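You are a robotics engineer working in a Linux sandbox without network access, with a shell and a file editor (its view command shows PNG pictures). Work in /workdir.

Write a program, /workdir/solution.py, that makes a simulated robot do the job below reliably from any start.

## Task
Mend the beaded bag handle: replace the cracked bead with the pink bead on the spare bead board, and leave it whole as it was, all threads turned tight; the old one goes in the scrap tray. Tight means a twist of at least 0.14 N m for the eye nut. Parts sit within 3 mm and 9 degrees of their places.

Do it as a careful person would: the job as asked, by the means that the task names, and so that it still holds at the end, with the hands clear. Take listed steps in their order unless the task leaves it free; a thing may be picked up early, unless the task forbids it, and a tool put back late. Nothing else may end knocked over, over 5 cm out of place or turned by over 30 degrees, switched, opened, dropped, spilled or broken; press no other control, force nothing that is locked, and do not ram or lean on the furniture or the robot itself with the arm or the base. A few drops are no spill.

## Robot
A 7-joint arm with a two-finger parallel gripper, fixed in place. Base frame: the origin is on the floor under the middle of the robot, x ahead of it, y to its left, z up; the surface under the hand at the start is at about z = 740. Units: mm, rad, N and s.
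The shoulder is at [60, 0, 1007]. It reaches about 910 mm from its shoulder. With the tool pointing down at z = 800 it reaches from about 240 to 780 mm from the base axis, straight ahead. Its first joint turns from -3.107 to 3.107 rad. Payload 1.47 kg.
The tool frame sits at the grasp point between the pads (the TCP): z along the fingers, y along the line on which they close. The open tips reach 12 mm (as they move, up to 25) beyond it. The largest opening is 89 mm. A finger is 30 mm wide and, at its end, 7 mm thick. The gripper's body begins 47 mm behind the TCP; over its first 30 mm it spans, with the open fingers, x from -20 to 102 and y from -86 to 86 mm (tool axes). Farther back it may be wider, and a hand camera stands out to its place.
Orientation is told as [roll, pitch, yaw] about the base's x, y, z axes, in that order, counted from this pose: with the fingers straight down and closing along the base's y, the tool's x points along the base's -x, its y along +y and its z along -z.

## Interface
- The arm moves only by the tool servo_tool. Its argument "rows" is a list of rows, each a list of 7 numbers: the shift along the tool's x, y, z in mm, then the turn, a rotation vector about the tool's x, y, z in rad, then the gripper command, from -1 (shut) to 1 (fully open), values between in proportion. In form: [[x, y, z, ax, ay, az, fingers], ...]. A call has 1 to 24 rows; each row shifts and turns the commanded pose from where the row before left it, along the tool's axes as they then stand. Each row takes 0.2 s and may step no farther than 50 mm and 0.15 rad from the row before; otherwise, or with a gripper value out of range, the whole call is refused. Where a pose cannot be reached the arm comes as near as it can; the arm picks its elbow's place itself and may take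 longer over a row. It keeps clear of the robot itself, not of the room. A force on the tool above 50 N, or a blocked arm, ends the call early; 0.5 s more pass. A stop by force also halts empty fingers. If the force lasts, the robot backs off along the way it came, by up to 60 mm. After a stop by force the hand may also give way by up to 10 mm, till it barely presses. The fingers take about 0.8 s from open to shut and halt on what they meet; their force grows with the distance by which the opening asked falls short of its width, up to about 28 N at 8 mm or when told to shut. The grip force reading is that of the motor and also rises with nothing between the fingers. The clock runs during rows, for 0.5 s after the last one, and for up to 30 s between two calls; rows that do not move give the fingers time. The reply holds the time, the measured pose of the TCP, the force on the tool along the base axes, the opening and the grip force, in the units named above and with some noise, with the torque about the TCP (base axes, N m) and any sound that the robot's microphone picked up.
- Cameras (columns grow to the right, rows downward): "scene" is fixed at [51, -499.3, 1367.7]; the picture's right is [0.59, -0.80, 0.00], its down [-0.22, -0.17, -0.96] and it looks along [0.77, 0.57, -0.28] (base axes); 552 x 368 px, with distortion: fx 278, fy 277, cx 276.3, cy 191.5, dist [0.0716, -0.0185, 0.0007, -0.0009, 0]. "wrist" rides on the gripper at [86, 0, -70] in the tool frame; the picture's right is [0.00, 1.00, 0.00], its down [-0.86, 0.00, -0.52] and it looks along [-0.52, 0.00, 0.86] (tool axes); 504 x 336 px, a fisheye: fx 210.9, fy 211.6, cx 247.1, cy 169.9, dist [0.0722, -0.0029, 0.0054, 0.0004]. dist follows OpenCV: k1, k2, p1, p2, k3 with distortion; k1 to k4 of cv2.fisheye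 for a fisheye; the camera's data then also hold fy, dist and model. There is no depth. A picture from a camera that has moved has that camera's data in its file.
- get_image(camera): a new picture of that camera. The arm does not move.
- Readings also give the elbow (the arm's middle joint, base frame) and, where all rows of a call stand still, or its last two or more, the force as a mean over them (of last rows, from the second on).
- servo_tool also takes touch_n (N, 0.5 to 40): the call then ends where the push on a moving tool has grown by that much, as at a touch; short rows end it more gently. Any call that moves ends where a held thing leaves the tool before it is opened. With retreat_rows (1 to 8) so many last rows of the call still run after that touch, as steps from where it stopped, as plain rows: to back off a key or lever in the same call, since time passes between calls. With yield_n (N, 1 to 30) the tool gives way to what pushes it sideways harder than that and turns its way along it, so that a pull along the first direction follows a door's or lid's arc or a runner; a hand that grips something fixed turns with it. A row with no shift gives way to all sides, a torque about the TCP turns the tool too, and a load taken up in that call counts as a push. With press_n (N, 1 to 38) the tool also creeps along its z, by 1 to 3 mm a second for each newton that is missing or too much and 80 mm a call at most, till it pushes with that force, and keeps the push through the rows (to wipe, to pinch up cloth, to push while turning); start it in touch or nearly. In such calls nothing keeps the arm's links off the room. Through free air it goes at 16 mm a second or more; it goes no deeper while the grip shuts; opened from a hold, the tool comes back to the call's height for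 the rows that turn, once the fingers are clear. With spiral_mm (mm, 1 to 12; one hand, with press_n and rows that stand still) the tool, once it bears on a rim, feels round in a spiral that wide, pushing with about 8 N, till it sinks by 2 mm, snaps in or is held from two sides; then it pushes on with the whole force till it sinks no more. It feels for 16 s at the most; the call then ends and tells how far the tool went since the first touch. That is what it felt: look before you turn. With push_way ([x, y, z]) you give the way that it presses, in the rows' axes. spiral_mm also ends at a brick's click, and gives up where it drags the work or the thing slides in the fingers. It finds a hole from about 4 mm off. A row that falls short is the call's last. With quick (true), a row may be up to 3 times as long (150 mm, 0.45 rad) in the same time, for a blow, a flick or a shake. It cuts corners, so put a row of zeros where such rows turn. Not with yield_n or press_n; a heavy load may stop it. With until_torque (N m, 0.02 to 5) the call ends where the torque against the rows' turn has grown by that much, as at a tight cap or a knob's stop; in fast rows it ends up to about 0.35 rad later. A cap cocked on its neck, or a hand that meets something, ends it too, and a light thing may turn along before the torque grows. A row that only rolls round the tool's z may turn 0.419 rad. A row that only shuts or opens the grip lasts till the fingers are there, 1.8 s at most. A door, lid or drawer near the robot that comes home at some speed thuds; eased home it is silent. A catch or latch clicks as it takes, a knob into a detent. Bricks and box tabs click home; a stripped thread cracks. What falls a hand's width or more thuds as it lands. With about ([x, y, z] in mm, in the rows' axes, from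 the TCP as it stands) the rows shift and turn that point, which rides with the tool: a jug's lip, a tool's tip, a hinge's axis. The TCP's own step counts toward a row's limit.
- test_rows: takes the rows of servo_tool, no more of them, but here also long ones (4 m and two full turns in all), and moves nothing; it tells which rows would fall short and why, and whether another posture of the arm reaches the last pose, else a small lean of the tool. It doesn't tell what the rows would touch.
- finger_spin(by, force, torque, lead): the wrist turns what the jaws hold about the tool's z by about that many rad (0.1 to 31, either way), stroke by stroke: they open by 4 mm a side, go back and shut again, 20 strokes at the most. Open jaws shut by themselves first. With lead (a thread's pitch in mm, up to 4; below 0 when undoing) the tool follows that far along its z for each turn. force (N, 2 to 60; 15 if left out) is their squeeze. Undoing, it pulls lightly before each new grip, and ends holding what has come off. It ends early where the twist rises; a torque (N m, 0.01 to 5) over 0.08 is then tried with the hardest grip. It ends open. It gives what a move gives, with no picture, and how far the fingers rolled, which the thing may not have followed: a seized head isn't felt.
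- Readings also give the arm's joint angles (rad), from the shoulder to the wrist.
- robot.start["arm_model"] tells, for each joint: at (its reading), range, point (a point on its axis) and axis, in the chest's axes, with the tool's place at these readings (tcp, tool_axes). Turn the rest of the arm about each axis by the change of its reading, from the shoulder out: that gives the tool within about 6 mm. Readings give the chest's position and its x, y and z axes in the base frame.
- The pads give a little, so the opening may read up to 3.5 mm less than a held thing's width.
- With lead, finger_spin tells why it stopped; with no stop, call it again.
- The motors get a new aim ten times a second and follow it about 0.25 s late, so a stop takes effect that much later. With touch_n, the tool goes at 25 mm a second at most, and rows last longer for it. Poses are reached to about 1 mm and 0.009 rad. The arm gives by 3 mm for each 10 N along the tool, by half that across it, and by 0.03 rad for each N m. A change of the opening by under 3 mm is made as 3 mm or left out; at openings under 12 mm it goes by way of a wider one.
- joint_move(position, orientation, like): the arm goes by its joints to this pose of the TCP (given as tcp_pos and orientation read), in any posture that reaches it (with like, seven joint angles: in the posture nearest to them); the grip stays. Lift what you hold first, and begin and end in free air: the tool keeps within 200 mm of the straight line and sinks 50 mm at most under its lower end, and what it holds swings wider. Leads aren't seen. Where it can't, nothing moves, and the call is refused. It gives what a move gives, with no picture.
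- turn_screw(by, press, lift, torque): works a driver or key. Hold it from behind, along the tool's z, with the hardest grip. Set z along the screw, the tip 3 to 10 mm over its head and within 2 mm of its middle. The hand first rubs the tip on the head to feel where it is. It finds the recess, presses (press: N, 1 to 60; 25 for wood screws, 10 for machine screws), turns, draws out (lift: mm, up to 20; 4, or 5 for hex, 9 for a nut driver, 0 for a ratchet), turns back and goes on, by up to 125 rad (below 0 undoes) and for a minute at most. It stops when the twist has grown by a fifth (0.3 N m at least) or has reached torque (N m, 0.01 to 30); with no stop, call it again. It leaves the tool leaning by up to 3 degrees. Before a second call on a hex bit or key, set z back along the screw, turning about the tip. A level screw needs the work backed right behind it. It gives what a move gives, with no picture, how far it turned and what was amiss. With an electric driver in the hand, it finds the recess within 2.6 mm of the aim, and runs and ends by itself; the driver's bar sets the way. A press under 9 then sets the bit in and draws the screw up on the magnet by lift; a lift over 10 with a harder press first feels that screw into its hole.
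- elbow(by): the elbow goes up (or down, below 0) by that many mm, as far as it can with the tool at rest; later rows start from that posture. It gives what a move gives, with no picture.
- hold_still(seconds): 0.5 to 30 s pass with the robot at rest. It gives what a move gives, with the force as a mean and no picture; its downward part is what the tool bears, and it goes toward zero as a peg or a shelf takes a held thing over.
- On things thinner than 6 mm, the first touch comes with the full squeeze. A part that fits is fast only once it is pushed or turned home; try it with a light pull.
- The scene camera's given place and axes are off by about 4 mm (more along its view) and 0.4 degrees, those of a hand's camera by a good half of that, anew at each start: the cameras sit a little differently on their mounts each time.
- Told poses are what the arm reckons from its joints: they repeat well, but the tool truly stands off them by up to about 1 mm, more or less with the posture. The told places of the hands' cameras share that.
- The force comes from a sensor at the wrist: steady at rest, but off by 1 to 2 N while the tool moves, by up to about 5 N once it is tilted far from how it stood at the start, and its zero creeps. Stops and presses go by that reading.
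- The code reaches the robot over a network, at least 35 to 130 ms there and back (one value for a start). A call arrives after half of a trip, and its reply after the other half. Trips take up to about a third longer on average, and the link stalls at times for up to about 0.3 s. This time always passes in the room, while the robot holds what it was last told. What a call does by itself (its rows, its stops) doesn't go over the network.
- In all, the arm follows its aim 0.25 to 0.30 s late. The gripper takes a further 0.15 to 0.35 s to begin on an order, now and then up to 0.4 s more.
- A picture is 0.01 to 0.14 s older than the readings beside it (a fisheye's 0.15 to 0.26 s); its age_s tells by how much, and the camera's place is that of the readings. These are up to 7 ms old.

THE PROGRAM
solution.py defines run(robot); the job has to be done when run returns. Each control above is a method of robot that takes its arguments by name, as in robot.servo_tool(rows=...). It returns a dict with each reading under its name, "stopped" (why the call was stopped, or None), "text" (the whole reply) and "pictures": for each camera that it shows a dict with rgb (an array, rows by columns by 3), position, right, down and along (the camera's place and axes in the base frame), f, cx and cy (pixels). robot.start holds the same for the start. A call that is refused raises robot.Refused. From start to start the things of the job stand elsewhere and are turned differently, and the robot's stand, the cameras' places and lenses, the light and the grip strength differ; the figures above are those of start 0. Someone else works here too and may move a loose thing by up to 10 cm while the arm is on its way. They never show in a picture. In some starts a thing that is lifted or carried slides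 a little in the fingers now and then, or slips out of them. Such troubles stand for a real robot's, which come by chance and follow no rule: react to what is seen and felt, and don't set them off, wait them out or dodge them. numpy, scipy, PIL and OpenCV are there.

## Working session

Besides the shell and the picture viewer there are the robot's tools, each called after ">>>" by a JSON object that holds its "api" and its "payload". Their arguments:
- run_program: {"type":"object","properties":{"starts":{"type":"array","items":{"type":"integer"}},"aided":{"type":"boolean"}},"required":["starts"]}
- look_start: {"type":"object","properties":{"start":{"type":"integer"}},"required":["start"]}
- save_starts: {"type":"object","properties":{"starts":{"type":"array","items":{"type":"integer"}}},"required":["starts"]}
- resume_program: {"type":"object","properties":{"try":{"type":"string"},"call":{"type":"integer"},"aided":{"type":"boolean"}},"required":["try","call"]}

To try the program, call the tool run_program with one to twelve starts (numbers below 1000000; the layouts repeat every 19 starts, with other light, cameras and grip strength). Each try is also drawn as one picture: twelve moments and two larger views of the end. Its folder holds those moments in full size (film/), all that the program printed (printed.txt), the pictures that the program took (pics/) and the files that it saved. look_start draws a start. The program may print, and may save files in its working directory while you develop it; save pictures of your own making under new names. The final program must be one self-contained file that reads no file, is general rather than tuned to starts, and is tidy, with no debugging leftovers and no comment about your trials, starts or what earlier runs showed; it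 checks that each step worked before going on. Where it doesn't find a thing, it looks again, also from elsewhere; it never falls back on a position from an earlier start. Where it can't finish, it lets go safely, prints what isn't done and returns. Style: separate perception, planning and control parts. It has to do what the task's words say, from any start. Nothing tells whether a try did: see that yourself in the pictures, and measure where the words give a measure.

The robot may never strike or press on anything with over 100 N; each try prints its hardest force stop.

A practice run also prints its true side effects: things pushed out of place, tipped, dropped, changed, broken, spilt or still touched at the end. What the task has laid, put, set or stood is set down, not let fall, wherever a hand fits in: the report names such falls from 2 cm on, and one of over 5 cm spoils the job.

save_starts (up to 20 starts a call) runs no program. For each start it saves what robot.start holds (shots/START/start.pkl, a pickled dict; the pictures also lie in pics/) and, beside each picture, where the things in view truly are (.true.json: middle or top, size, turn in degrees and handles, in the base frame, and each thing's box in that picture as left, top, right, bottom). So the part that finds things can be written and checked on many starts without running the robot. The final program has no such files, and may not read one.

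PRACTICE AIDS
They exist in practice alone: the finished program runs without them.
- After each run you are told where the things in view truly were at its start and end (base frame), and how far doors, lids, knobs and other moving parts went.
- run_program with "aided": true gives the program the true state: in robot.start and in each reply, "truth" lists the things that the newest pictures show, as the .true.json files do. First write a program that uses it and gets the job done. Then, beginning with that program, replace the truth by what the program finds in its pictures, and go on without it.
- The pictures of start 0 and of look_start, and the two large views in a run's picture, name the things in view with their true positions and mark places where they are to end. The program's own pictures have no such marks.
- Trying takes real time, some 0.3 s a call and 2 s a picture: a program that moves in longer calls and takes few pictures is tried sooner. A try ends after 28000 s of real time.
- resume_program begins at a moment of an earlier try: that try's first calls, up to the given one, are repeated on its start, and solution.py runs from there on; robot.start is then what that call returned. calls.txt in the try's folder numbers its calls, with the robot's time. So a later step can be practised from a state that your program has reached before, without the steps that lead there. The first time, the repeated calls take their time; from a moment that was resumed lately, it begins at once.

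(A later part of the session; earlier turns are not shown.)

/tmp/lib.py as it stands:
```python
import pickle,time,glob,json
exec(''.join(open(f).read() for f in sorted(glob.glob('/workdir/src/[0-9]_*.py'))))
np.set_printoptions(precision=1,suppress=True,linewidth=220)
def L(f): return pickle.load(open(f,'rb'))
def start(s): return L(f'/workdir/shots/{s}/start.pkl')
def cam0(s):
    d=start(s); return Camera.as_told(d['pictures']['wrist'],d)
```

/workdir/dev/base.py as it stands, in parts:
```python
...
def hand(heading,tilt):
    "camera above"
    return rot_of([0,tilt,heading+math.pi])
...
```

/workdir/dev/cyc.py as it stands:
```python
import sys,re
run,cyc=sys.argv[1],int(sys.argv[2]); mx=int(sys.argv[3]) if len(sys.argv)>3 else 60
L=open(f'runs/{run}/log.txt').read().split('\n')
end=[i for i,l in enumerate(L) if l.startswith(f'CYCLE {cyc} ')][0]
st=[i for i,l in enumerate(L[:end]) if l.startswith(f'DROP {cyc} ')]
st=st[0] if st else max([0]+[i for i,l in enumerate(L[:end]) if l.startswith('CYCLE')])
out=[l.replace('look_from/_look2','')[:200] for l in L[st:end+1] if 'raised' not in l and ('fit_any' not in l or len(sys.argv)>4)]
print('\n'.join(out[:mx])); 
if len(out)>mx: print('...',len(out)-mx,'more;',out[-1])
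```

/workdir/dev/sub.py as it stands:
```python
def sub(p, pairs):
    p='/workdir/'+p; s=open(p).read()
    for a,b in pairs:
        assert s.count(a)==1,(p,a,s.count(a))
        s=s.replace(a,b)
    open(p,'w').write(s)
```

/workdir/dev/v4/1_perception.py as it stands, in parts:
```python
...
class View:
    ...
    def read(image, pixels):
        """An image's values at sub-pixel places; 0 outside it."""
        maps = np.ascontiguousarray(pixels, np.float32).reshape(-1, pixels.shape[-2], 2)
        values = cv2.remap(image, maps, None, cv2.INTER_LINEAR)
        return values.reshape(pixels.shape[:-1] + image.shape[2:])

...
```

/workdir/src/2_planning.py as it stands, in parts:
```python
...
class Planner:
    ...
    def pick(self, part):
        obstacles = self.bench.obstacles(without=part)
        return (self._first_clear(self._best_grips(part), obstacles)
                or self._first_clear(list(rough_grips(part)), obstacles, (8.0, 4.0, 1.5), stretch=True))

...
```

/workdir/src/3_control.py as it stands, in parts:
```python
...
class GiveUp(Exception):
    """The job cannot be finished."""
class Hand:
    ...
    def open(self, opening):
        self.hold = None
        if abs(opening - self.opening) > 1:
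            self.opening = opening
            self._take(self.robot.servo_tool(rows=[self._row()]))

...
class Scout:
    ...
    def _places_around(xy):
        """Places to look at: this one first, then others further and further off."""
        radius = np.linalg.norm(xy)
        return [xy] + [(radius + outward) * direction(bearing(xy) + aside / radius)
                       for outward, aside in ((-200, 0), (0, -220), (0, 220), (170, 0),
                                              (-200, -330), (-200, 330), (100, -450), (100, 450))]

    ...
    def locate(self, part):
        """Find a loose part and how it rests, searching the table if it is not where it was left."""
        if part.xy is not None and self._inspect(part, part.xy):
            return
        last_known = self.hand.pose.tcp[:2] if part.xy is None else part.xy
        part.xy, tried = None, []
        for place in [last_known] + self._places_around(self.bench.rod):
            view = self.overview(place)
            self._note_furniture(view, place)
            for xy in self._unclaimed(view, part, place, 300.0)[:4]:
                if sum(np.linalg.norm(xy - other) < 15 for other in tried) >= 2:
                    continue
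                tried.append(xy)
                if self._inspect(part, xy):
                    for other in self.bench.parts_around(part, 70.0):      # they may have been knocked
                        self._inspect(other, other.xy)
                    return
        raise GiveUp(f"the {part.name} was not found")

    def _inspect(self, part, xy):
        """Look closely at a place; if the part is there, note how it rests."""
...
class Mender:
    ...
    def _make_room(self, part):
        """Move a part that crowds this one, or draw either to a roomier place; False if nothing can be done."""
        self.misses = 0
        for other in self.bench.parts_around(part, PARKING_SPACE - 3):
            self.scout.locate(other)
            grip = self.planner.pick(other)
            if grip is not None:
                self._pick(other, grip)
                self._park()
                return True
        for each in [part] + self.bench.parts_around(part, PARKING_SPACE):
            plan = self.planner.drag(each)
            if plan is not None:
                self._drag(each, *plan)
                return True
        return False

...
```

```bash
cd /workdir && python3 dev/cyc.py 035_start362 1 70 x; grep -A3 "CYCLE 1 " runs/035_start362/log.txt | cut -c1-300; echo; python3 dev/cyc.py 035_start362 6 50 x;  grep -A3 "CYCLE 6 " runs/035_start362/log.txt | cut -c1-300
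```

```text
DROP 1 cream bead near [594.2 202.5 988.9] t=501.1
  _take STOP None thud
  PRINT setback: the cream bead slipped out of the fingers
LOOK 27 _pinch_on_rod/ t=512.0 tcp=[593.3, 202.9, 977.0] q=[ 0.9  0.1 -0.4  2.1 -1.   0.7  1.7]
  fit_rod_tip [600.7 199.3] 1.30 | truth teal bead err [ 0.7 -0.7] z 789.0 yaw -89.0 tilt 0
  shut_on False 5.5 of 32.0
LOOK 28 overview/ t=528.8 tcp=[529.5, 210.3, 1050.3] q=[ 0.9 -0.1 -0.4  1.9 -0.2  1.1  0.7]
LOOK 29 _inspect/ t=538.4 tcp=[674.5, 445.2, 822.9] q=[ 1.1  1.  -0.5  1.3 -0.5  0.6  1.5]
  fit_any_stance cream bead lying [687.6 464.6] 1.20
  recognise cream bead [687.6 464.6] floor 744 lying 112 | truth cream bead err [ 1.6 -0.4] z 763.0 yaw -102.0 tilt 66
LOOK 30 _inspect/ t=544.2 tcp=[679.8, 466.4, 823.3] q=[ 1.1  1.1 -0.5  1.2 -0.5  0.6  1.5]
  fit_any_stance cream bead lying [685.8 467.1] 1.20
  recognise cream bead [685.8 467.1] floor 744 lying 28 | truth cream bead err [-0.2  2.1] z 763.0 yaw -102.0 tilt 66
  raise_elbow [ 1.   1.  -0.4  1.2 -0.7  0.6  1.6] off [0.6 0.4 0.5]
LOOK 31 _inspect/ t=550.0 tcp=[674.9, 468.7, 818.8] q=[ 1.   1.  -0.4  1.2 -0.7  0.6  1.6]
  fit_any_stance spacer bead upright [684.9 488.4] 2.02
  find_eye_angle 172
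  fit_any_stance eye nut lying [685.9 497.2] 1.35
  recognise None
  fit_any_stance spacer bead lying [678.6 479.6] 0.65
  find_eye_angle 13
  fit_any_stance eye nut lying [687.9 482.8] 0.92
  recognise None
LOOK 32 _inspect/ t=558.0 tcp=[647.4, 430.8, 818.5] q=[ 1.1  0.9 -0.4  1.4 -0.8  0.6  1.7]
  fit_any_stance spacer bead upright [651.2 432.7] 2.85
  find_eye_angle 31
  fit_any_stance eye nut lying [647.6 431.7] 1.08
  recognise spacer bead [651.2 432.7] floor 744 upright -24 | truth spacer bead err [ 1.2 -0.3] z 748.0 yaw -65.0 tilt 0
  pick swing 2.88 tilt -0.44 ready False width 32.0 open 44 z 775 upright
  shut_on False 38.3 of 32.0
  PRINT setback: the fingers missed the cream bead
LOOK 33 _inspect/ t=595.9 tcp=[678.2, 468.0, 823.4] q=[ 1.   1.  -0.4  1.1 -0.7  0.7  1.5]
  fit_any_stance cream bead lying [685.3 468.8] 1.19
  recognise cream bead [685.3 468.8] floor 744 lying 30 | truth cream bead err [-0.7  1.8] z 763.0 yaw -102.0 tilt 65
  pick swing 2.91 tilt -0.44 ready False width 32.0 open 44 z 775 upright
  shut_on False 38.3 of 32.0
  PRINT setback: the fingers missed the cream bead
LOOK 34 _inspect/ t=633.3 tcp=[677.3, 470.3, 823.2] q=[ 1.   1.1 -0.4  1.1 -0.7  0.7  1.5]
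  fit_any_stance cream bead lying [684.4 470.8] 1.18
  recognise cream bead [684.4 470.8] floor 744 lying 30 | truth cream bead err [-0.6  1.8] z 763.0 yaw -101.0 tilt 65
  pick swing 2.91 tilt -0.44 ready False width 32.0 open 44 z 775 upright
LOOK 35 _inspect/ t=638.1 tcp=[675.6, 468.0, 818.5] q=[ 1.   1.  -0.4  1.2 -0.7  0.6  1.6]
  fit_any_stance spacer bead lying [684.2 498.8] 1.48
  find_eye_angle 155
  fit_any_stance eye nut lying [685.6 500.8] 1.33
  recognise None
  fit_any_stance spacer bead lying [698.  457.1] 0.60
  find_eye_angle 84
  fit_any_stance eye nut lying [697.5 463.8] 0.65
  recognise None
LOOK 36 overview/ t=645.1 tcp=[562.9, 418.9, 1049.5] q=[ 0.7  0.5  0.   1.3 -0.2  1.2  0.6]
LOOK 37 overview/ t=649.6 tcp=[536.1, 207.8, 1049.8] q=[ 0.6 -0.  -0.1  1.9 -0.2  1.1  0.7]
LOOK 38 _inspect/ t=658.6 tcp=[638.4, 417.4, 818.9] q=[ 0.9  0.8 -0.2  1.5 -1.   0.6  1.8]
  fit_any_stance spacer bead lying [652.2 430.6] 1.56
  find_eye_angle 84
  fit_any_stance eye nut lying [651.8 435.9] 1.24
  recognise None
LOOK 39 overview/ t=666.4 tcp=[390.5, 160.2, 1049.8] q=[ 0.8 -0.6 -0.2  2.4 -0.3  1.1  0.8]
LOOK 40 overview/ t=671.7 tcp=[574.2, 12.7, 1049.9] q=[ 0.6 -0.1 -0.5  1.9 -0.2  1.1  0.7]
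LOOK 41 overview/ t=677.6 tcp=[433.2, 377.8, 1050.1] q=[ 0.9  0.  -0.   1.9 -0.2  1.1  0.7]
LOOK 42 overview/ t=682.3 tcp=[656.7, 247.9, 1049.5] q=[ 0.7  0.4 -0.3  1.3 -0.   1.2  0.5]
  raise_elbow [ 0.3 -0.6 -0.3  2.4 -0.3  1.2  0.8] off [-0.2  0.7 -0.3]
LOOK 43 overview/ t=688.9 tcp=[418.2, -55.6, 1050.0] q=[ 0.3 -0.6 -0.3  2.4 -0.3  1.2  0.8]
LOOK 44 overview/ t=694.5 tcp=[259.8, 333.0, 1050.5] q=[ 0.8 -0.5  0.2  2.3 -0.1  1.1  0.7]
LOOK 45 overview/ t=703.1 tcp=[634.0, -230.4, 1049.6] q=[ 0.   0.3 -0.5  1.5  0.   1.1  0.4]
LOOK 46 overview/ t=712.2 tcp=[322.3, 592.9, 1050.7] q=[ 1.   0.4  0.2  1.3 -0.3  1.2  0.7]
CYCLE 1 cream bead FAILED GiveUp('the spacer bead was not found') 
CYCLE 1 cream bead FAILED GiveUp('the spacer bead was not found') 
LOOK 47 overview/look_from/_look2 t=718.1 tcp=[555.7, 318.0, 1050.0] q=[ 0.6  0.2 -0.   1.6 -0.2  1.1  0.6]
   true place [{'name': 'cream bead', 'centre': [685.0, 469.0, 763.0], 'size': [32.0, 30.0, 32.0], 'yaw': -101.0, 'tilt': 65, 'foot_top_z': [738.0, 788.0]}]
LOOK 48 _inspect/look_from/_look2 t=725.5 tcp=[644.5, 433.8, 818.2] q=[ 1.   0.9 -0.3  1.4 -0.9  0.6  1.7]

CYCLE 5 spacer bead ok 78 s
LOOK 85 overview/ t=1166.2 tcp=[575.1, 403.3, 1050.6] q=[ 0.5  0.5  0.4  1.3 -0.3  1.2  0.7]
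LOOK 86 overview/ t=1170.4 tcp=[536.2, 207.9, 1050.4] q=[ 0.2 -0.   0.3  1.9 -0.2  1.1  0.7]
LOOK 87 _inspect/ t=1177.9 tcp=[640.5, 396.5, 818.0] q=[ 0.6  0.8  0.1  1.5 -1.3  0.8  1.9]
  fit_any_stance spacer bead lying [653.3 411. ] 1.45
  find_eye_angle 5
  fit_any_stance eye nut lying [654.7 416.9] 1.30
  recognise None
LOOK 88 overview/ t=1186.0 tcp=[390.6, 160.3, 1050.0] q=[ 0.4 -0.6  0.1  2.4 -0.1  1.1  0.7]
LOOK 89 overview/ t=1190.4 tcp=[574.2, 13.5, 1049.9] q=[ 0.2 -0.1 -0.1  1.9 -0.2  1.   0.6]
LOOK 90 overview/ t=1196.5 tcp=[434.7, 378.3, 1050.1] q=[ 0.6  0.   0.3  1.9 -0.2  1.1  0.7]
LOOK 91 overview/ t=1202.1 tcp=[656.3, 247.9, 1050.3] q=[ 0.4  0.4  0.1  1.3 -0.2  1.2  0.6]
LOOK 92 overview/ t=1207.8 tcp=[417.9, -55.6, 1049.3] q=[ 0.  -0.6 -0.1  2.4 -0.2  1.1  0.7]
  raise_elbow [ 1.  -0.5  0.1  2.3 -0.1  1.1  0.7] off [-0.4 -0.9 -0.4]
LOOK 93 overview/ t=1214.4 tcp=[258.9, 332.5, 1049.9] q=[ 1.  -0.5  0.1  2.3 -0.1  1.1  0.7]
LOOK 94 overview/ t=1223.1 tcp=[635.0, -230.4, 1050.3] q=[ 0.1  0.3 -0.6  1.5  0.1  1.1  0.4]
LOOK 95 overview/ t=1232.2 tcp=[321.0, 594.3, 1051.2] q=[ 1.1  0.4  0.1  1.3 -0.2  1.2  0.7]
CYCLE 6 spacer bead FAILED GiveUp('the spacer bead was not found') 
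CYCLE 6 spacer bead FAILED GiveUp('the spacer bead was not found') 
LOOK 96 overview/look_from/_look2 t=1238.0 tcp=[555.4, 317.4, 1049.4] q=[ 0.7  0.2 -0.1  1.6 -0.1  1.1  0.6]
   true place []
LOOK 97 _inspect/look_from/_look2 t=1246.1 tcp=[647.9, 412.8, 819.1] q=[ 1.1  0.9 -0.4  1.5 -0.8  0.5  1.7]
```

```bash
cd /workdir && python3 dev/show.py /tmp/a.png 3 2.4 140,40,360,240 035_start362:30,31,34,35,36,38,48,87,97 && python3 - <<'E'
exec(open('/tmp/lib.py').read())
for i in (31,35,36,48,87,97):
    d=L(f'/workdir/runs/035_start362/snap_{i:03d}.pkl')
    print(i,[(t['name'],t['centre'],t.get('tilt')) for t in d['truth'] if 'centre' in t and t['centre'][1]>340 and 'tray' not in t['name']])
E
```

```text
31 [('spacer bead', [685.0, 488.0, 748.0], 0), ('cream bead', [686.0, 465.0, 763.0], 66), ('spacer bead', [650.0, 433.0, 748.0], 0), ('pink bead', [680.0, 373.0, 756.0], 0), ('teal bead', [598.0, 412.0, 754.0], 0), ('eye nut', [598.0, 358.0, 762.0], 0)]
35 [('spacer bead', [684.0, 491.0, 748.0], 0), ('cream bead', [685.0, 469.0, 763.0], 65), ('spacer bead', [650.0, 433.0, 748.0], 0), ('pink bead', [680.0, 373.0, 756.0], 0), ('teal bead', [598.0, 412.0, 754.0], 0), ('eye nut', [598.0, 358.0, 762.0], 0)]
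36 [('spacer bead', [684.0, 491.0, 748.0], 0), ('cream bead', [685.0, 469.0, 763.0], 65), ('spacer bead', [650.0, 433.0, 748.0], 0), ('pink bead', [680.0, 373.0, 756.0], 0), ('teal bead', [598.0, 412.0, 754.0], 0), ('eye nut', [598.0, 358.0, 762.0], 0)]
48 [('spacer bead', [684.0, 491.0, 748.0], 0), ('cream bead', [685.0, 469.0, 763.0], 65), ('spacer bead', [650.0, 433.0, 748.0], 0), ('pink bead', [680.0, 373.0, 756.0], 0), ('teal bead', [598.0, 412.0, 754.0], 0), ('eye nut', [598.0, 358.0, 762.0], 0)]
87 [('spacer bead', [684.0, 491.0, 748.0], 0), ('cream bead', [685.0, 469.0, 763.0], 65), ('spacer bead', [652.0, 414.0, 748.0], 180), ('pink bead', [680.0, 373.0, 756.0], 0), ('teal bead', [598.0, 411.0, 754.0], 0), ('eye nut', [598.0, 358.0, 762.0], 0)]
97 [('spacer bead', [684.0, 491.0, 748.0], 0), ('cream bead', [685.0, 469.0, 763.0], 65), ('spacer bead', [652.0, 414.0, 748.0], 180), ('pink bead', [680.0, 373.0, 756.0], 0), ('teal bead', [598.0, 411.0, 754.0], 0), ('eye nut', [598.0, 358.0, 762.0], 0)]
```

View /tmp/a.png

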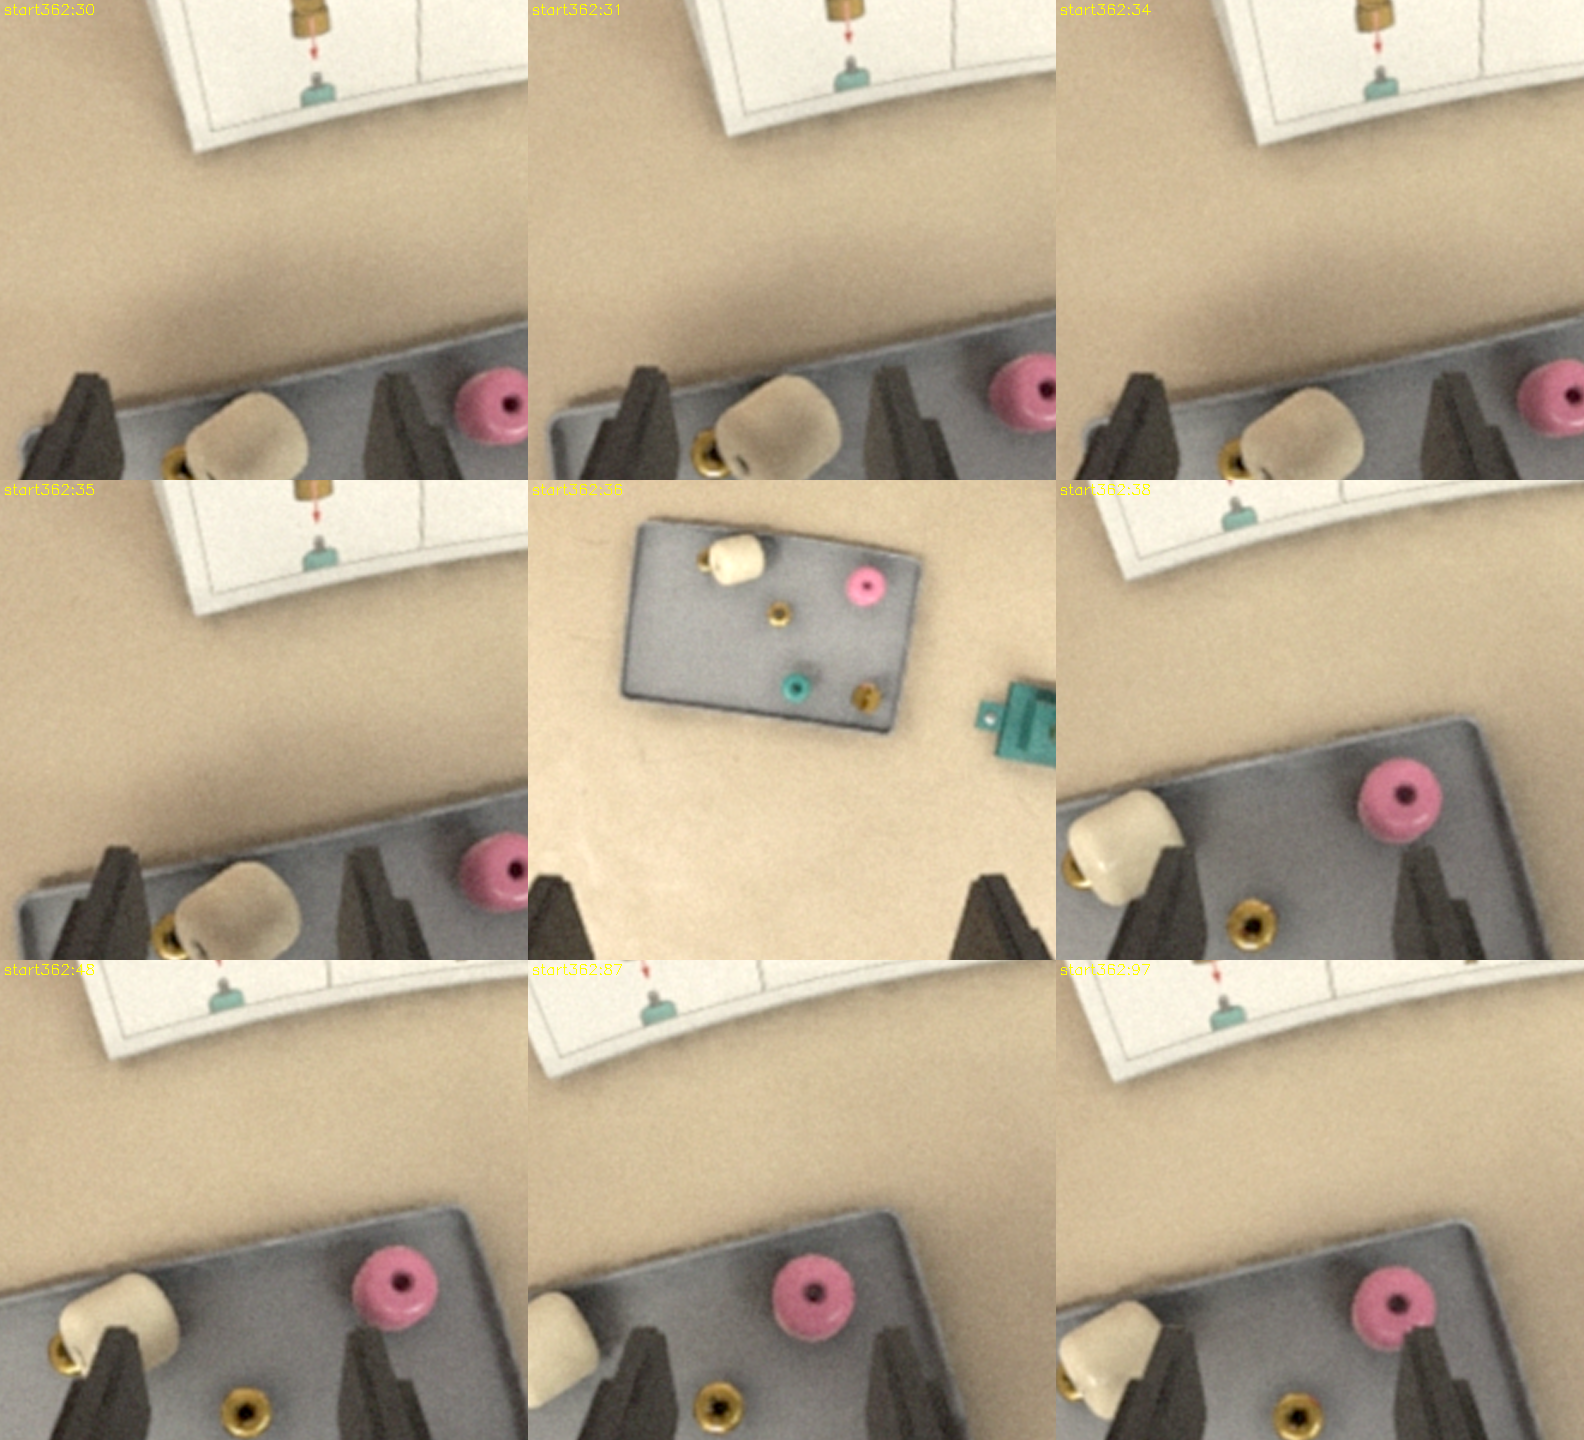

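```bash
cd /workdir && python3 - <<'E'
exec(open('dev/sub.py').read())
sub('src/3_control.py',[('''        """Find a loose part and how it rests, searching the table if it is not where it was left."""
        if part.xy is not None and self._inspect(part, part.xy):
            return
        last_known = self.hand.pose.tcp[:2] if part.xy is None else part.xy
        part.xy, tried = None, []
        for place in [last_known] + self._places_around(self.bench.rod):
''','''        """Find a loose part, without which the job cannot go on."""
        if not self.search(part):
            raise GiveUp(f"the {part.name} was not found")

    def search(self, part):
        """Look for a loose part where it was left, then all over the table; tells whether it was seen."""
        left_at = part.xy
        if left_at is not None and self._inspect(part, left_at):
            return True
        part.xy, tried = None, []
        for place in [self.hand.pose.tcp[:2] if left_at is None else left_at] + self._places_around(self.bench.rod):
'''),
('''                        self._inspect(other, other.xy)
                    return
        raise GiveUp(f"the {part.name} was not found")
''','''                        self._inspect(other, other.xy)
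                    return True
        part.xy = left_at              # another part may be hiding it, so the hand still keeps off that place
        return False
'''),
('''            self.scout.locate(other)
            grip = self.planner.pick(other)
''','''            grip = self.planner.pick(other) if self.scout.search(other) else None
''')])
E
dev/build.sh debug dev/exp_drops.py; awk 'length>120' src/*.py
```

```text
2007 solution.py
```

>>> {"api": "run_program", "payload": {"starts": [362,363,365,366,368,369,371,372], "aided": true}}

```text
start 362: the program ran to its end; ended at 1939 s after 1171 calls; force stops 0; side effects: none; picture: runs/036_start362/film.png
truly, at the start (base frame, mm): teal bead middle [600.0, 200.0, 789.0], turned -90.0 degrees; pink bead middle [559.0, 129.0, 752.0], turned -136.0 degrees; cream bead middle [600.0, 200.0, 848.0], turned -90.0 degrees; pink bead middle [600.0, 200.0, 885.0], turned -90.0 degrees; teal bead middle [600.0, 200.0, 907.0], turned -90.0 degrees; eye nut middle [600.0, 200.0, 935.0], turned -90.0 degrees; cracked bead middle [600.0, 200.0, 811.0], turned -90.0 degrees; scrap tray top [708.0, 59.0, 744.0], turned 98.0 degrees; red bead middle [610.0, 30.0, 764.0], turned -90.0 degrees
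truly, at the end (base frame, mm): teal bead middle [600.0, 200.0, 789.0], turned -88.0 degrees; pink bead middle [559.0, 129.0, 752.0], turned -136.0 degrees; spacer bead middle [597.0, 510.0, 748.0], turned -66.0 degrees; cream bead middle [599.0, 455.0, 760.0], turned 75.0 degrees; spacer bead middle [681.0, 441.0, 748.0], turned 51.0 degrees; pink bead middle [656.0, 391.0, 756.0], turned -3.0 degrees; teal bead middle [598.0, 405.0, 754.0], turned -70.0 degrees; eye nut middle [598.0, 360.0, 762.0], turned 165.0 degrees; cracked bead middle [600.0, 200.0, 811.0], turned -88.0 degrees; scrap tray top [708.0, 59.0, 744.0], turned 98.0 degrees; bead tray middle [639.0, 433.0, 746.0], turned -88.0 degrees; handle rod middle [600.0, 200.0, 839.0], turned -90.0 degrees; scrap tray middle [708.0, 59.0, 752.0], turned 98.0 degrees; red bead middle [610.0, 30.0, 764.0], turned -90.0 degrees; leaflet middle [931.0, 263.0, 873.0], turned -84.0 degrees; spare bead board middle [610.0, -30.0, 751.0], turned -90.0 degrees
good 9 bad 0

start 363: the program ran to its end; ended at 1538 s after 951 calls; force stops 0; side effects: none; picture: runs/036_start363/film.png
truly, at the start (base frame, mm): teal bead middle [650.0, 200.0, 789.0], turned -90.0 degrees; pink bead middle [616.0, 144.0, 752.0], turned -106.0 degrees; cream bead middle [650.0, 200.0, 848.0], turned -90.0 degrees; pink bead middle [650.0, 200.0, 885.0], turned -90.0 degrees; teal bead middle [650.0, 200.0, 907.0], turned -90.0 degrees; eye nut middle [650.0, 200.0, 935.0], turned -90.0 degrees; cracked bead middle [650.0, 200.0, 811.0], turned -90.0 degrees; scrap tray top [561.0, 7.0, 744.0], turned 13.0 degrees; scrap tray middle [561.0, 7.0, 752.0], turned 13.0 degrees
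truly, at the end (base frame, mm): teal bead middle [650.0, 201.0, 789.0], turned -90.0 degrees; pink bead middle [616.0, 144.0, 752.0], turned -106.0 degrees; spacer bead middle [650.0, 484.0, 748.0], turned -71.0 degrees; cream bead middle [692.0, 443.0, 760.0], turned -104.0 degrees; spacer bead middle [649.0, 428.0, 748.0], turned -66.0 degrees; pink bead middle [709.0, 384.0, 756.0], turned -81.0 degrees; teal bead middle [635.0, 389.0, 754.0], turned -56.0 degrees; eye nut middle [532.0, 162.0, 758.0], turned 151.0 degrees; cracked bead middle [650.0, 201.0, 811.0], turned -90.0 degrees; scrap tray top [561.0, 7.0, 744.0], turned 13.0 degrees; bead tray middle [690.0, 440.0, 746.0], turned -90.0 degrees; handle rod middle [650.0, 201.0, 839.0], turned -90.0 degrees; leaflet middle [963.0, 160.0, 873.0], turned -86.0 degrees; red bead middle [660.0, 30.0, 764.0], turned -90.0 degrees
good 9 bad 0

start 365: the program ran to its end; ended at 1686 s after 1006 calls; force stops 0; side effects: handle nut was dropped, not set down; picture: runs/036_start365/film.png
truly, at the start (base frame, mm): teal bead middle [600.0, 250.0, 789.0], turned -90.0 degrees; pink bead middle [547.0, 252.0, 752.0], turned -139.0 degrees; cream bead middle [600.0, 250.0, 848.0], turned -90.0 degrees; pink bead middle [600.0, 250.0, 885.0], turned -90.0 degrees; teal bead middle [600.0, 250.0, 907.0], turned -90.0 degrees; eye nut middle [600.0, 250.0, 935.0], turned -90.0 degrees; cracked bead middle [600.0, 250.0, 811.0], turned -90.0 degrees; scrap tray top [720.0, 20.0, 744.0], turned -90.0 degrees
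truly, at the end (base frame, mm): teal bead middle [600.0, 250.0, 789.0], turned -89.0 degrees; pink bead middle [547.0, 252.0, 752.0], turned -139.0 degrees; spacer bead middle [676.0, 569.0, 748.0], turned -66.0 degrees; cream bead middle [654.0, 478.0, 760.0], turned 131.0 degrees; spacer bead middle [599.0, 477.0, 748.0], turned 60.0 degrees; pink bead middle [654.0, 423.0, 756.0], turned -21.0 degrees; teal bead middle [598.0, 423.0, 754.0], turned -77.0 degrees; eye nut middle [541.0, 152.0, 758.0], turned -30.0 degrees; cracked bead middle [600.0, 250.0, 811.0], turned -89.0 degrees; scrap tray top [722.0, 20.0, 744.0], turned -91.0 degrees; bead tray middle [640.0, 490.0, 746.0], turned -90.0 degrees; handle rod middle [600.0, 250.0, 839.0], turned -90.0 degrees; red bead middle [611.0, 80.0, 764.0], turned -105.0 degrees; leaflet middle [920.0, 221.0, 873.0], turned -92.0 degrees
good 9 bad 0

start 366: the program ran to its end; ended at 1552 s after 954 calls; force stops 0; side effects: none; picture: runs/036_start366/film.png
truly, at the start (base frame, mm): teal bead middle [550.0, 150.0, 789.0], turned -90.0 degrees; pink bead middle [516.0, 204.0, 752.0], turned 27.0 degrees; cream bead middle [550.0, 150.0, 848.0], turned -90.0 degrees; pink bead middle [550.0, 150.0, 885.0], turned -90.0 degrees; teal bead middle [550.0, 150.0, 907.0], turned -90.0 degrees; eye nut middle [550.0, 150.0, 935.0], turned -90.0 degrees; cracked bead middle [550.0, 150.0, 811.0], turned -90.0 degrees; scrap tray top [659.0, 35.0, 744.0], turned -106.0 degrees; bead tray middle [590.0, 390.0, 746.0], turned -90.0 degrees
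truly, at the end (base frame, mm): teal bead middle [550.0, 150.0, 789.0], turned -89.0 degrees; pink bead middle [516.0, 204.0, 752.0], turned 27.0 degrees; cream bead middle [604.0, 363.0, 760.0], turned 86.0 degrees; spacer bead middle [647.0, 488.0, 748.0], turned 131.0 degrees; pink bead middle [633.0, 323.0, 756.0], turned -92.0 degrees; teal bead middle [548.0, 362.0, 754.0], turned -70.0 degrees; eye nut middle [550.0, 307.0, 762.0], turned 164.0 degrees; cracked bead middle [550.0, 150.0, 811.0], turned -89.0 degrees; scrap tray top [659.0, 35.0, 744.0], turned -106.0 degrees; bead tray middle [590.0, 390.0, 746.0], turned -90.0 degrees; handle rod middle [550.0, 150.0, 839.0], turned -89.0 degrees; leaflet middle [882.0, 175.0, 873.0], turned -86.0 degrees; scrap tray middle [659.0, 35.0, 752.0], turned -106.0 degrees; red bead middle [560.0, -20.0, 764.0], turned -90.0 degrees
good 8 bad 1

start 368: the program ran to its end; ended at 2001 s after 1194 calls; force stops 0; side effects: none; picture: runs/036_start368/film.png
truly, at the start (base frame, mm): teal bead middle [650.0, 250.0, 789.0], turned -90.0 degrees; pink bead middle [670.0, 151.0, 752.0], turned -32.0 degrees; cream bead middle [650.0, 250.0, 848.0], turned -90.0 degrees; pink bead middle [650.0, 250.0, 885.0], turned -90.0 degrees; teal bead middle [650.0, 250.0, 907.0], turned -90.0 degrees; eye nut middle [650.0, 250.0, 935.0], turned -90.0 degrees; cracked bead middle [650.0, 250.0, 811.0], turned -90.0 degrees; scrap tray top [770.0, 20.0, 744.0], turned -90.0 degrees; red bead middle [660.0, 80.0, 764.0], turned -90.0 degrees; blue bead middle [660.0, -40.0, 762.0], turned -90.0 degrees; spare bead board middle [660.0, 20.0, 751.0], turned -90.0 degrees
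truly, at the end (base frame, mm): teal bead middle [650.0, 250.0, 789.0], turned -92.0 degrees; pink bead middle [670.0, 151.0, 752.0], turned -32.0 degrees; spacer bead middle [651.0, 504.0, 748.0], turned -82.0 degrees; cream bead middle [875.0, 708.0, 755.0], turned 128.0 degrees; spacer bead middle [691.0, 475.0, 748.0], turned 130.0 degrees; pink bead middle [691.0, 421.0, 756.0], turned -39.0 degrees; teal bead middle [650.0, 448.0, 754.0], turned 28.0 degrees; eye nut middle [550.0, 212.0, 758.0], turned 155.0 degrees; cracked bead middle [650.0, 250.0, 811.0], turned -92.0 degrees; scrap tray top [770.0, 20.0, 744.0], turned -90.0 degrees; handle rod middle [650.0, 250.0, 839.0], turned -91.0 degrees; red bead middle [660.0, 80.0, 764.0], turned -90.0 degrees; spare bead board middle [660.0, 20.0, 751.0], turned -90.0 degrees; blue bead middle [660.0, -40.0, 762.0], turned -90.0 degrees; scrap tray middle [770.0, 20.0, 752.0], turned -90.0 degrees; bead tray middle [690.0, 490.0, 746.0], turned -90.0 degrees
good 8 bad 1

start 369: the program ran to its end; ended at 1875 s after 1121 calls; force stops 0; side effects: none; picture: runs/036_start369/film.png
truly, at the start (base frame, mm): teal bead middle [550.0, 250.0, 789.0], turned -90.0 degrees; pink bead middle [651.0, 184.0, 752.0], turned -153.0 degrees; cream bead middle [550.0, 250.0, 848.0], turned -90.0 degrees; pink bead middle [550.0, 250.0, 885.0], turned -90.0 degrees; teal bead middle [550.0, 250.0, 907.0], turned -90.0 degrees; eye nut middle [550.0, 250.0, 935.0], turned -90.0 degrees; cracked bead middle [550.0, 250.0, 811.0], turned -90.0 degrees; scrap tray top [670.0, 20.0, 744.0], turned -90.0 degrees; red bead middle [560.0, 80.0, 764.0], turned -90.0 degrees
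truly, at the end (base frame, mm): teal bead middle [550.0, 250.0, 789.0], turned -89.0 degrees; pink bead middle [603.0, 419.0, 756.0], turned 77.0 degrees; spacer bead middle [636.0, 515.0, 748.0], turned -79.0 degrees; cream bead middle [547.0, 515.0, 760.0], turned 103.0 degrees; spacer bead middle [549.0, 460.0, 748.0], turned -66.0 degrees; pink bead middle [602.0, 555.0, 756.0], turned -170.0 degrees; teal bead middle [590.0, 487.0, 754.0], turned -147.0 degrees; eye nut middle [548.0, 406.0, 762.0], turned 171.0 degrees; cracked bead middle [550.0, 250.0, 811.0], turned -89.0 degrees; scrap tray top [670.0, 20.0, 744.0], turned -90.0 degrees; bead tray middle [590.0, 490.0, 746.0], turned -90.0 degrees; handle rod middle [550.0, 250.0, 839.0], turned -89.0 degrees; leaflet middle [823.0, 390.0, 873.0], turned -82.0 degrees; red bead middle [560.0, 80.0, 764.0], turned -90.0 degrees
good 9 bad 0

start 371: the program ran to its end; ended at 1817 s after 1098 calls; force stops 0; side effects: none; picture: runs/036_start371/film.png
truly, at the start (base frame, mm): teal bead middle [700.0, 150.0, 789.0], turned -90.0 degrees; pink bead middle [774.0, 99.0, 752.0], turned 29.0 degrees; cream bead middle [700.0, 150.0, 848.0], turned -90.0 degrees; pink bead middle [700.0, 150.0, 885.0], turned -90.0 degrees; teal bead middle [700.0, 150.0, 907.0], turned -90.0 degrees; eye nut middle [700.0, 150.0, 935.0], turned -90.0 degrees; cracked bead middle [700.0, 150.0, 811.0], turned -90.0 degrees; scrap tray top [820.0, -80.0, 744.0], turned -90.0 degrees
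truly, at the end (base frame, mm): teal bead middle [700.0, 150.0, 789.0], turned -88.0 degrees; pink bead middle [774.0, 99.0, 752.0], turned 29.0 degrees; spacer bead middle [754.0, 377.0, 748.0], turned -159.0 degrees; cream bead middle [904.0, 147.0, 755.0], turned -43.0 degrees; pink bead middle [755.0, 322.0, 756.0], turned -77.0 degrees; teal bead middle [698.0, 323.0, 754.0], turned -100.0 degrees; eye nut middle [538.0, 114.0, 758.0], turned 146.0 degrees; cracked bead middle [700.0, 150.0, 811.0], turned -88.0 degrees; scrap tray top [820.0, -80.0, 744.0], turned -90.0 degrees; bead tray middle [740.0, 390.0, 746.0], turned -90.0 degrees; handle rod middle [700.0, 150.0, 839.0], turned -89.0 degrees; leaflet middle [1024.0, 267.0, 873.0], turned -87.0 degrees; red bead middle [710.0, -20.0, 764.0], turned -90.0 degrees; spare bead board middle [710.0, -80.0, 751.0], turned -90.0 degrees; scrap tray middle [820.0, -80.0, 752.0], turned -90.0 degrees
good 8 bad 1

start 372: the program ran to its end; ended at 1696 s after 1051 calls; force stops 0; side effects: none; picture: runs/036_start372/film.png
truly, at the start (base frame, mm): teal bead middle [600.0, 250.0, 789.0], turned -90.0 degrees; pink bead middle [515.0, 241.0, 752.0], turned -165.0 degrees; cream bead middle [600.0, 250.0, 848.0], turned -90.0 degrees; pink bead middle [600.0, 250.0, 885.0], turned -90.0 degrees; teal bead middle [600.0, 250.0, 907.0], turned -90.0 degrees; eye nut middle [600.0, 250.0, 935.0], turned -90.0 degrees; cracked bead middle [600.0, 250.0, 811.0], turned -90.0 degrees; scrap tray top [720.0, 20.0, 744.0], turned -90.0 degrees; red bead middle [610.0, 80.0, 764.0], turned -90.0 degrees; spare bead board middle [610.0, 20.0, 751.0], turned -90.0 degrees
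truly, at the end (base frame, mm): teal bead middle [600.0, 250.0, 789.0], turned -90.0 degrees; pink bead middle [515.0, 241.0, 752.0], turned -165.0 degrees; spacer bead middle [655.0, 464.0, 748.0], turned 73.0 degrees; cream bead middle [840.0, 317.0, 755.0], turned 12.0 degrees; pink bead middle [682.0, 424.0, 756.0], turned 73.0 degrees; teal bead middle [607.0, 462.0, 754.0], turned -86.0 degrees; eye nut middle [539.0, 153.0, 758.0], turned -30.0 degrees; cracked bead middle [600.0, 250.0, 811.0], turned -90.0 degrees; scrap tray top [720.0, 20.0, 744.0], turned -90.0 degrees; bead tray middle [650.0, 488.0, 746.0], turned -92.0 degrees; handle rod middle [600.0, 250.0, 839.0], turned -90.0 degrees; leaflet middle [940.0, 210.0, 873.0], turned -97.0 degrees; red bead middle [610.0, 80.0, 764.0], turned -90.0 degrees
good 8 bad 1
```

```bash
cd /workdir; for r in runs/036_*; do echo == $r; grep -A2 -E "FAILED" $r/log.txt | grep -v LOOK| cut -c1-260;  grep -E "SHORT" $r/log.txt | cut -c1-190; done; python3 dev/cyc.py 036_start362 1 90 | grep -v "overview\|find_eye" | cut -c1-150 | tail -42
```

```text
== runs/036_start362
== runs/036_start363
== runs/036_start365
== runs/036_start366
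CYCLE 6 spacer bead FAILED GiveUp('the spacer bead was not found') 
   true place [{'name': 'spacer bead', 'centre': [647.0, 488.0, 748.0], 'size': [18.0, 17.0, 9.0], 'yaw': 131.0, 'tilt': 180, 'foot_top_z': [744.0, 753.0]}]
== runs/036_start368
CYCLE 0 cream bead FAILED GiveUp('the cream bead was not found') 
   true place [{'name': 'cream bead', 'centre': [875.0, 708.0, 755.0], 'size': [32.0, 30.0, 32.0], 'yaw': 128.0, 'tilt': 90, 'foot_top_z': [733.0, 777.0]}]
  SHORT from [690.  307.9 778. ] sw -1.05 ti 0.40 to [711.2 329.1 778. ] sw -1.06 ti 0.40 at [710.7 329.5 769.3] sw -1.06 ti 0.40 q [ 0.4  1.1  0.2  1.  -0.7  1.   1.5] :: 'time: 1484.0\ntcp
== runs/036_start369
== runs/036_start371
CYCLE 0 cream bead FAILED GiveUp('the hand cannot get at the cream bead') 
   true place [{'name': 'cream bead', 'centre': [904.0, 147.0, 755.0], 'size': [32.0, 30.0, 32.0], 'yaw': -43.0, 'tilt': 90, 'foot_top_z': [735.0, 775.0]}]
  SHORT from [507.4  66.6 782.4] sw -0.00 ti 0.00 to [537.4  66.6 782.4] sw 0.01 ti 0.00 at [537.8  66.1 776.8] sw 0.01 ti 0.01 q [0.1 0.4 0.  2.2 0.  0.6 0. ] :: 'time: 552.4\ntcp_pos: [537
  SHORT from [524.1 124.4 782.4] sw -0.00 ti 0.00 to [554.1 124.4 782.4] sw 0.01 ti 0.00 at [554.6 123.6 773.4] sw 0.01 ti -0.00 q [ 0.4  0.4 -0.2  2.1  0.1  0.6 -0.1] :: 'time: 1024.1\ntcp_
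== runs/036_start372
CYCLE 1 cream bead FAILED GiveUp('the hand cannot get at the cream bead') 
   true place [{'name': 'cream bead', 'centre': [840.0, 317.0, 755.0], 'size': [32.0, 30.0, 32.0], 'yaw': 12.0, 'tilt': 90, 'foot_top_z': [733.0, 777.0]}]
  pick swing 1.10 tilt 0.00 ready False width 32.0 open 57 z 782 lying
  shut_on False 39.1 of 32.0
  PRINT setback: the fingers missed the cream bead
LOOK 52 _inspect/ t=730.3 tcp=[587.3, 346.6, 822.6] q=[ 0.9  0.6 -0.2  1.9 -1.2  0.6  2.1]
  recognise cream bead [595.2 344.5] floor 744 lying 26 | truth cream bead err [ 0.2 -0.5] z 762.0 yaw 130.0 tilt 70
  pick swing 1.10 tilt 0.00 ready False width 32.0 open 57 z 782 lying
  shut_on False 39.1 of 32.0
  PRINT setback: the fingers missed the cream bead
LOOK 53 _inspect/ t=761.4 tcp=[587.9, 346.2, 822.6] q=[ 0.9  0.6 -0.2  1.9 -1.2  0.6  2.1]
  recognise cream bead [594.7 344.5] floor 744 lying 24 | truth cream bead err [-0.3 -0.5] z 762.0 yaw 130.0 tilt 70
  pick swing 1.06 tilt 0.00 ready False width 32.0 open 57 z 782 lying
LOOK 54 _inspect/ t=768.6 tcp=[592.9, 375.8, 819.8] q=[ 0.9  0.6 -0.2  1.8 -1.2  0.6  2. ]
  recognise eye nut [600.6 373.9] floor 744 upright 157 | truth eye nut err [ 0.6 -1.1] z 762.0 yaw 154.0 tilt 0
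  pick swing -1.51 tilt 0.82 ready False width 22.0 open 34 z 780 upright
  feel True off [ 0.4  0.  13.3] F [0.1, 0.2, -0.2]
  feel True off [0.2 0.5 9.8] F [0.2, -0.1, -1.0]
  PRINT setback: the fingers met something on their way down
LOOK 55 _inspect/ t=788.7 tcp=[587.3, 346.7, 823.3] q=[ 0.9  0.6 -0.2  1.9 -1.2  0.6  2. ]
  recognise cream bead [602.8 342. ] floor 744 lying 20 | truth cream bead err [ 0.8 -0. ] z 760.0 yaw 109.0 tilt 90
LOOK 56 _inspect/ t=791.0 tcp=[595.1, 344.5, 823.4] q=[ 0.9  0.6 -0.2  1.8 -1.2  0.6  2. ]
  recognise cream bead [602.6 342. ] floor 744 lying 20 | truth cream bead err [0.6 0. ] z 760.0 yaw 109.0 tilt 90
  pick swing 1.00 tilt 0.00 ready False width 32.0 open 57 z 782 lying
  shut_on True 37.7 of 32.0
  _set_down None
  _set_down [502.3 224.4] floor 740 swing 0.00 tilt 0.00 lying
  feel True off [0.4 0.3 6.4] F [0.1, 0.0, 0.0]
LOOK 57 _inspect/ t=828.8 tcp=[495.1, 227.0, 818.3] q=[ 0.6  0.2  0.1  2.4 -1.5  0.7  2.4]
  recognise cream bead [500.6 223.4] floor 740 lying 114 | truth cream bead err [0.6 0.4] z 755.0 yaw 23.0 tilt 90
  pick swing 1.54 tilt -0.44 ready False width 32.0 open 44 z 771 upright
  shut_on True 31.9 of 32.0
  _set_down [599.  468.2] floor 744 swing -0.81 tilt 0.92 upright
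  feel True off [0.3 0.7 5.2] F [-0.1, 0.2, 0.0]
LOOK 58 _inspect/ t=869.9 tcp=[591.7, 468.9, 823.1] q=[ 1.1  0.8 -0.3  1.5 -0.9  0.6  1.8]
  recognise cream bead [595.5 469.6] floor 744 upright -8 | truth cream bead err [ 0.5 -0.4] z 760.0 yaw -63.0 tilt 0
  pick swing -0.81 tilt 0.82 ready True width 32.0 open 44 z 778 upright
LOOK 59 _pick/_centre_on/_look2 t=876.4 tcp=[587.9, 470.5, 778.2] q=[ 1.1  0.9 -0.4  1.5 -0.9  0.5  1.9]
  fit_body cream bead [-0. -0.] 1.92
  shut_on True 31.9 of 32.0
  _set_down [599.  468.2] floor 744 swing -0.81 tilt 0.82 upright
  feel True off [0.2 0.2 4.9] F [0.3, -0.1, 0.1]
  _carry === cream bead deliver t=888.1
CYCLE 1 cream bead ok 273 s
```

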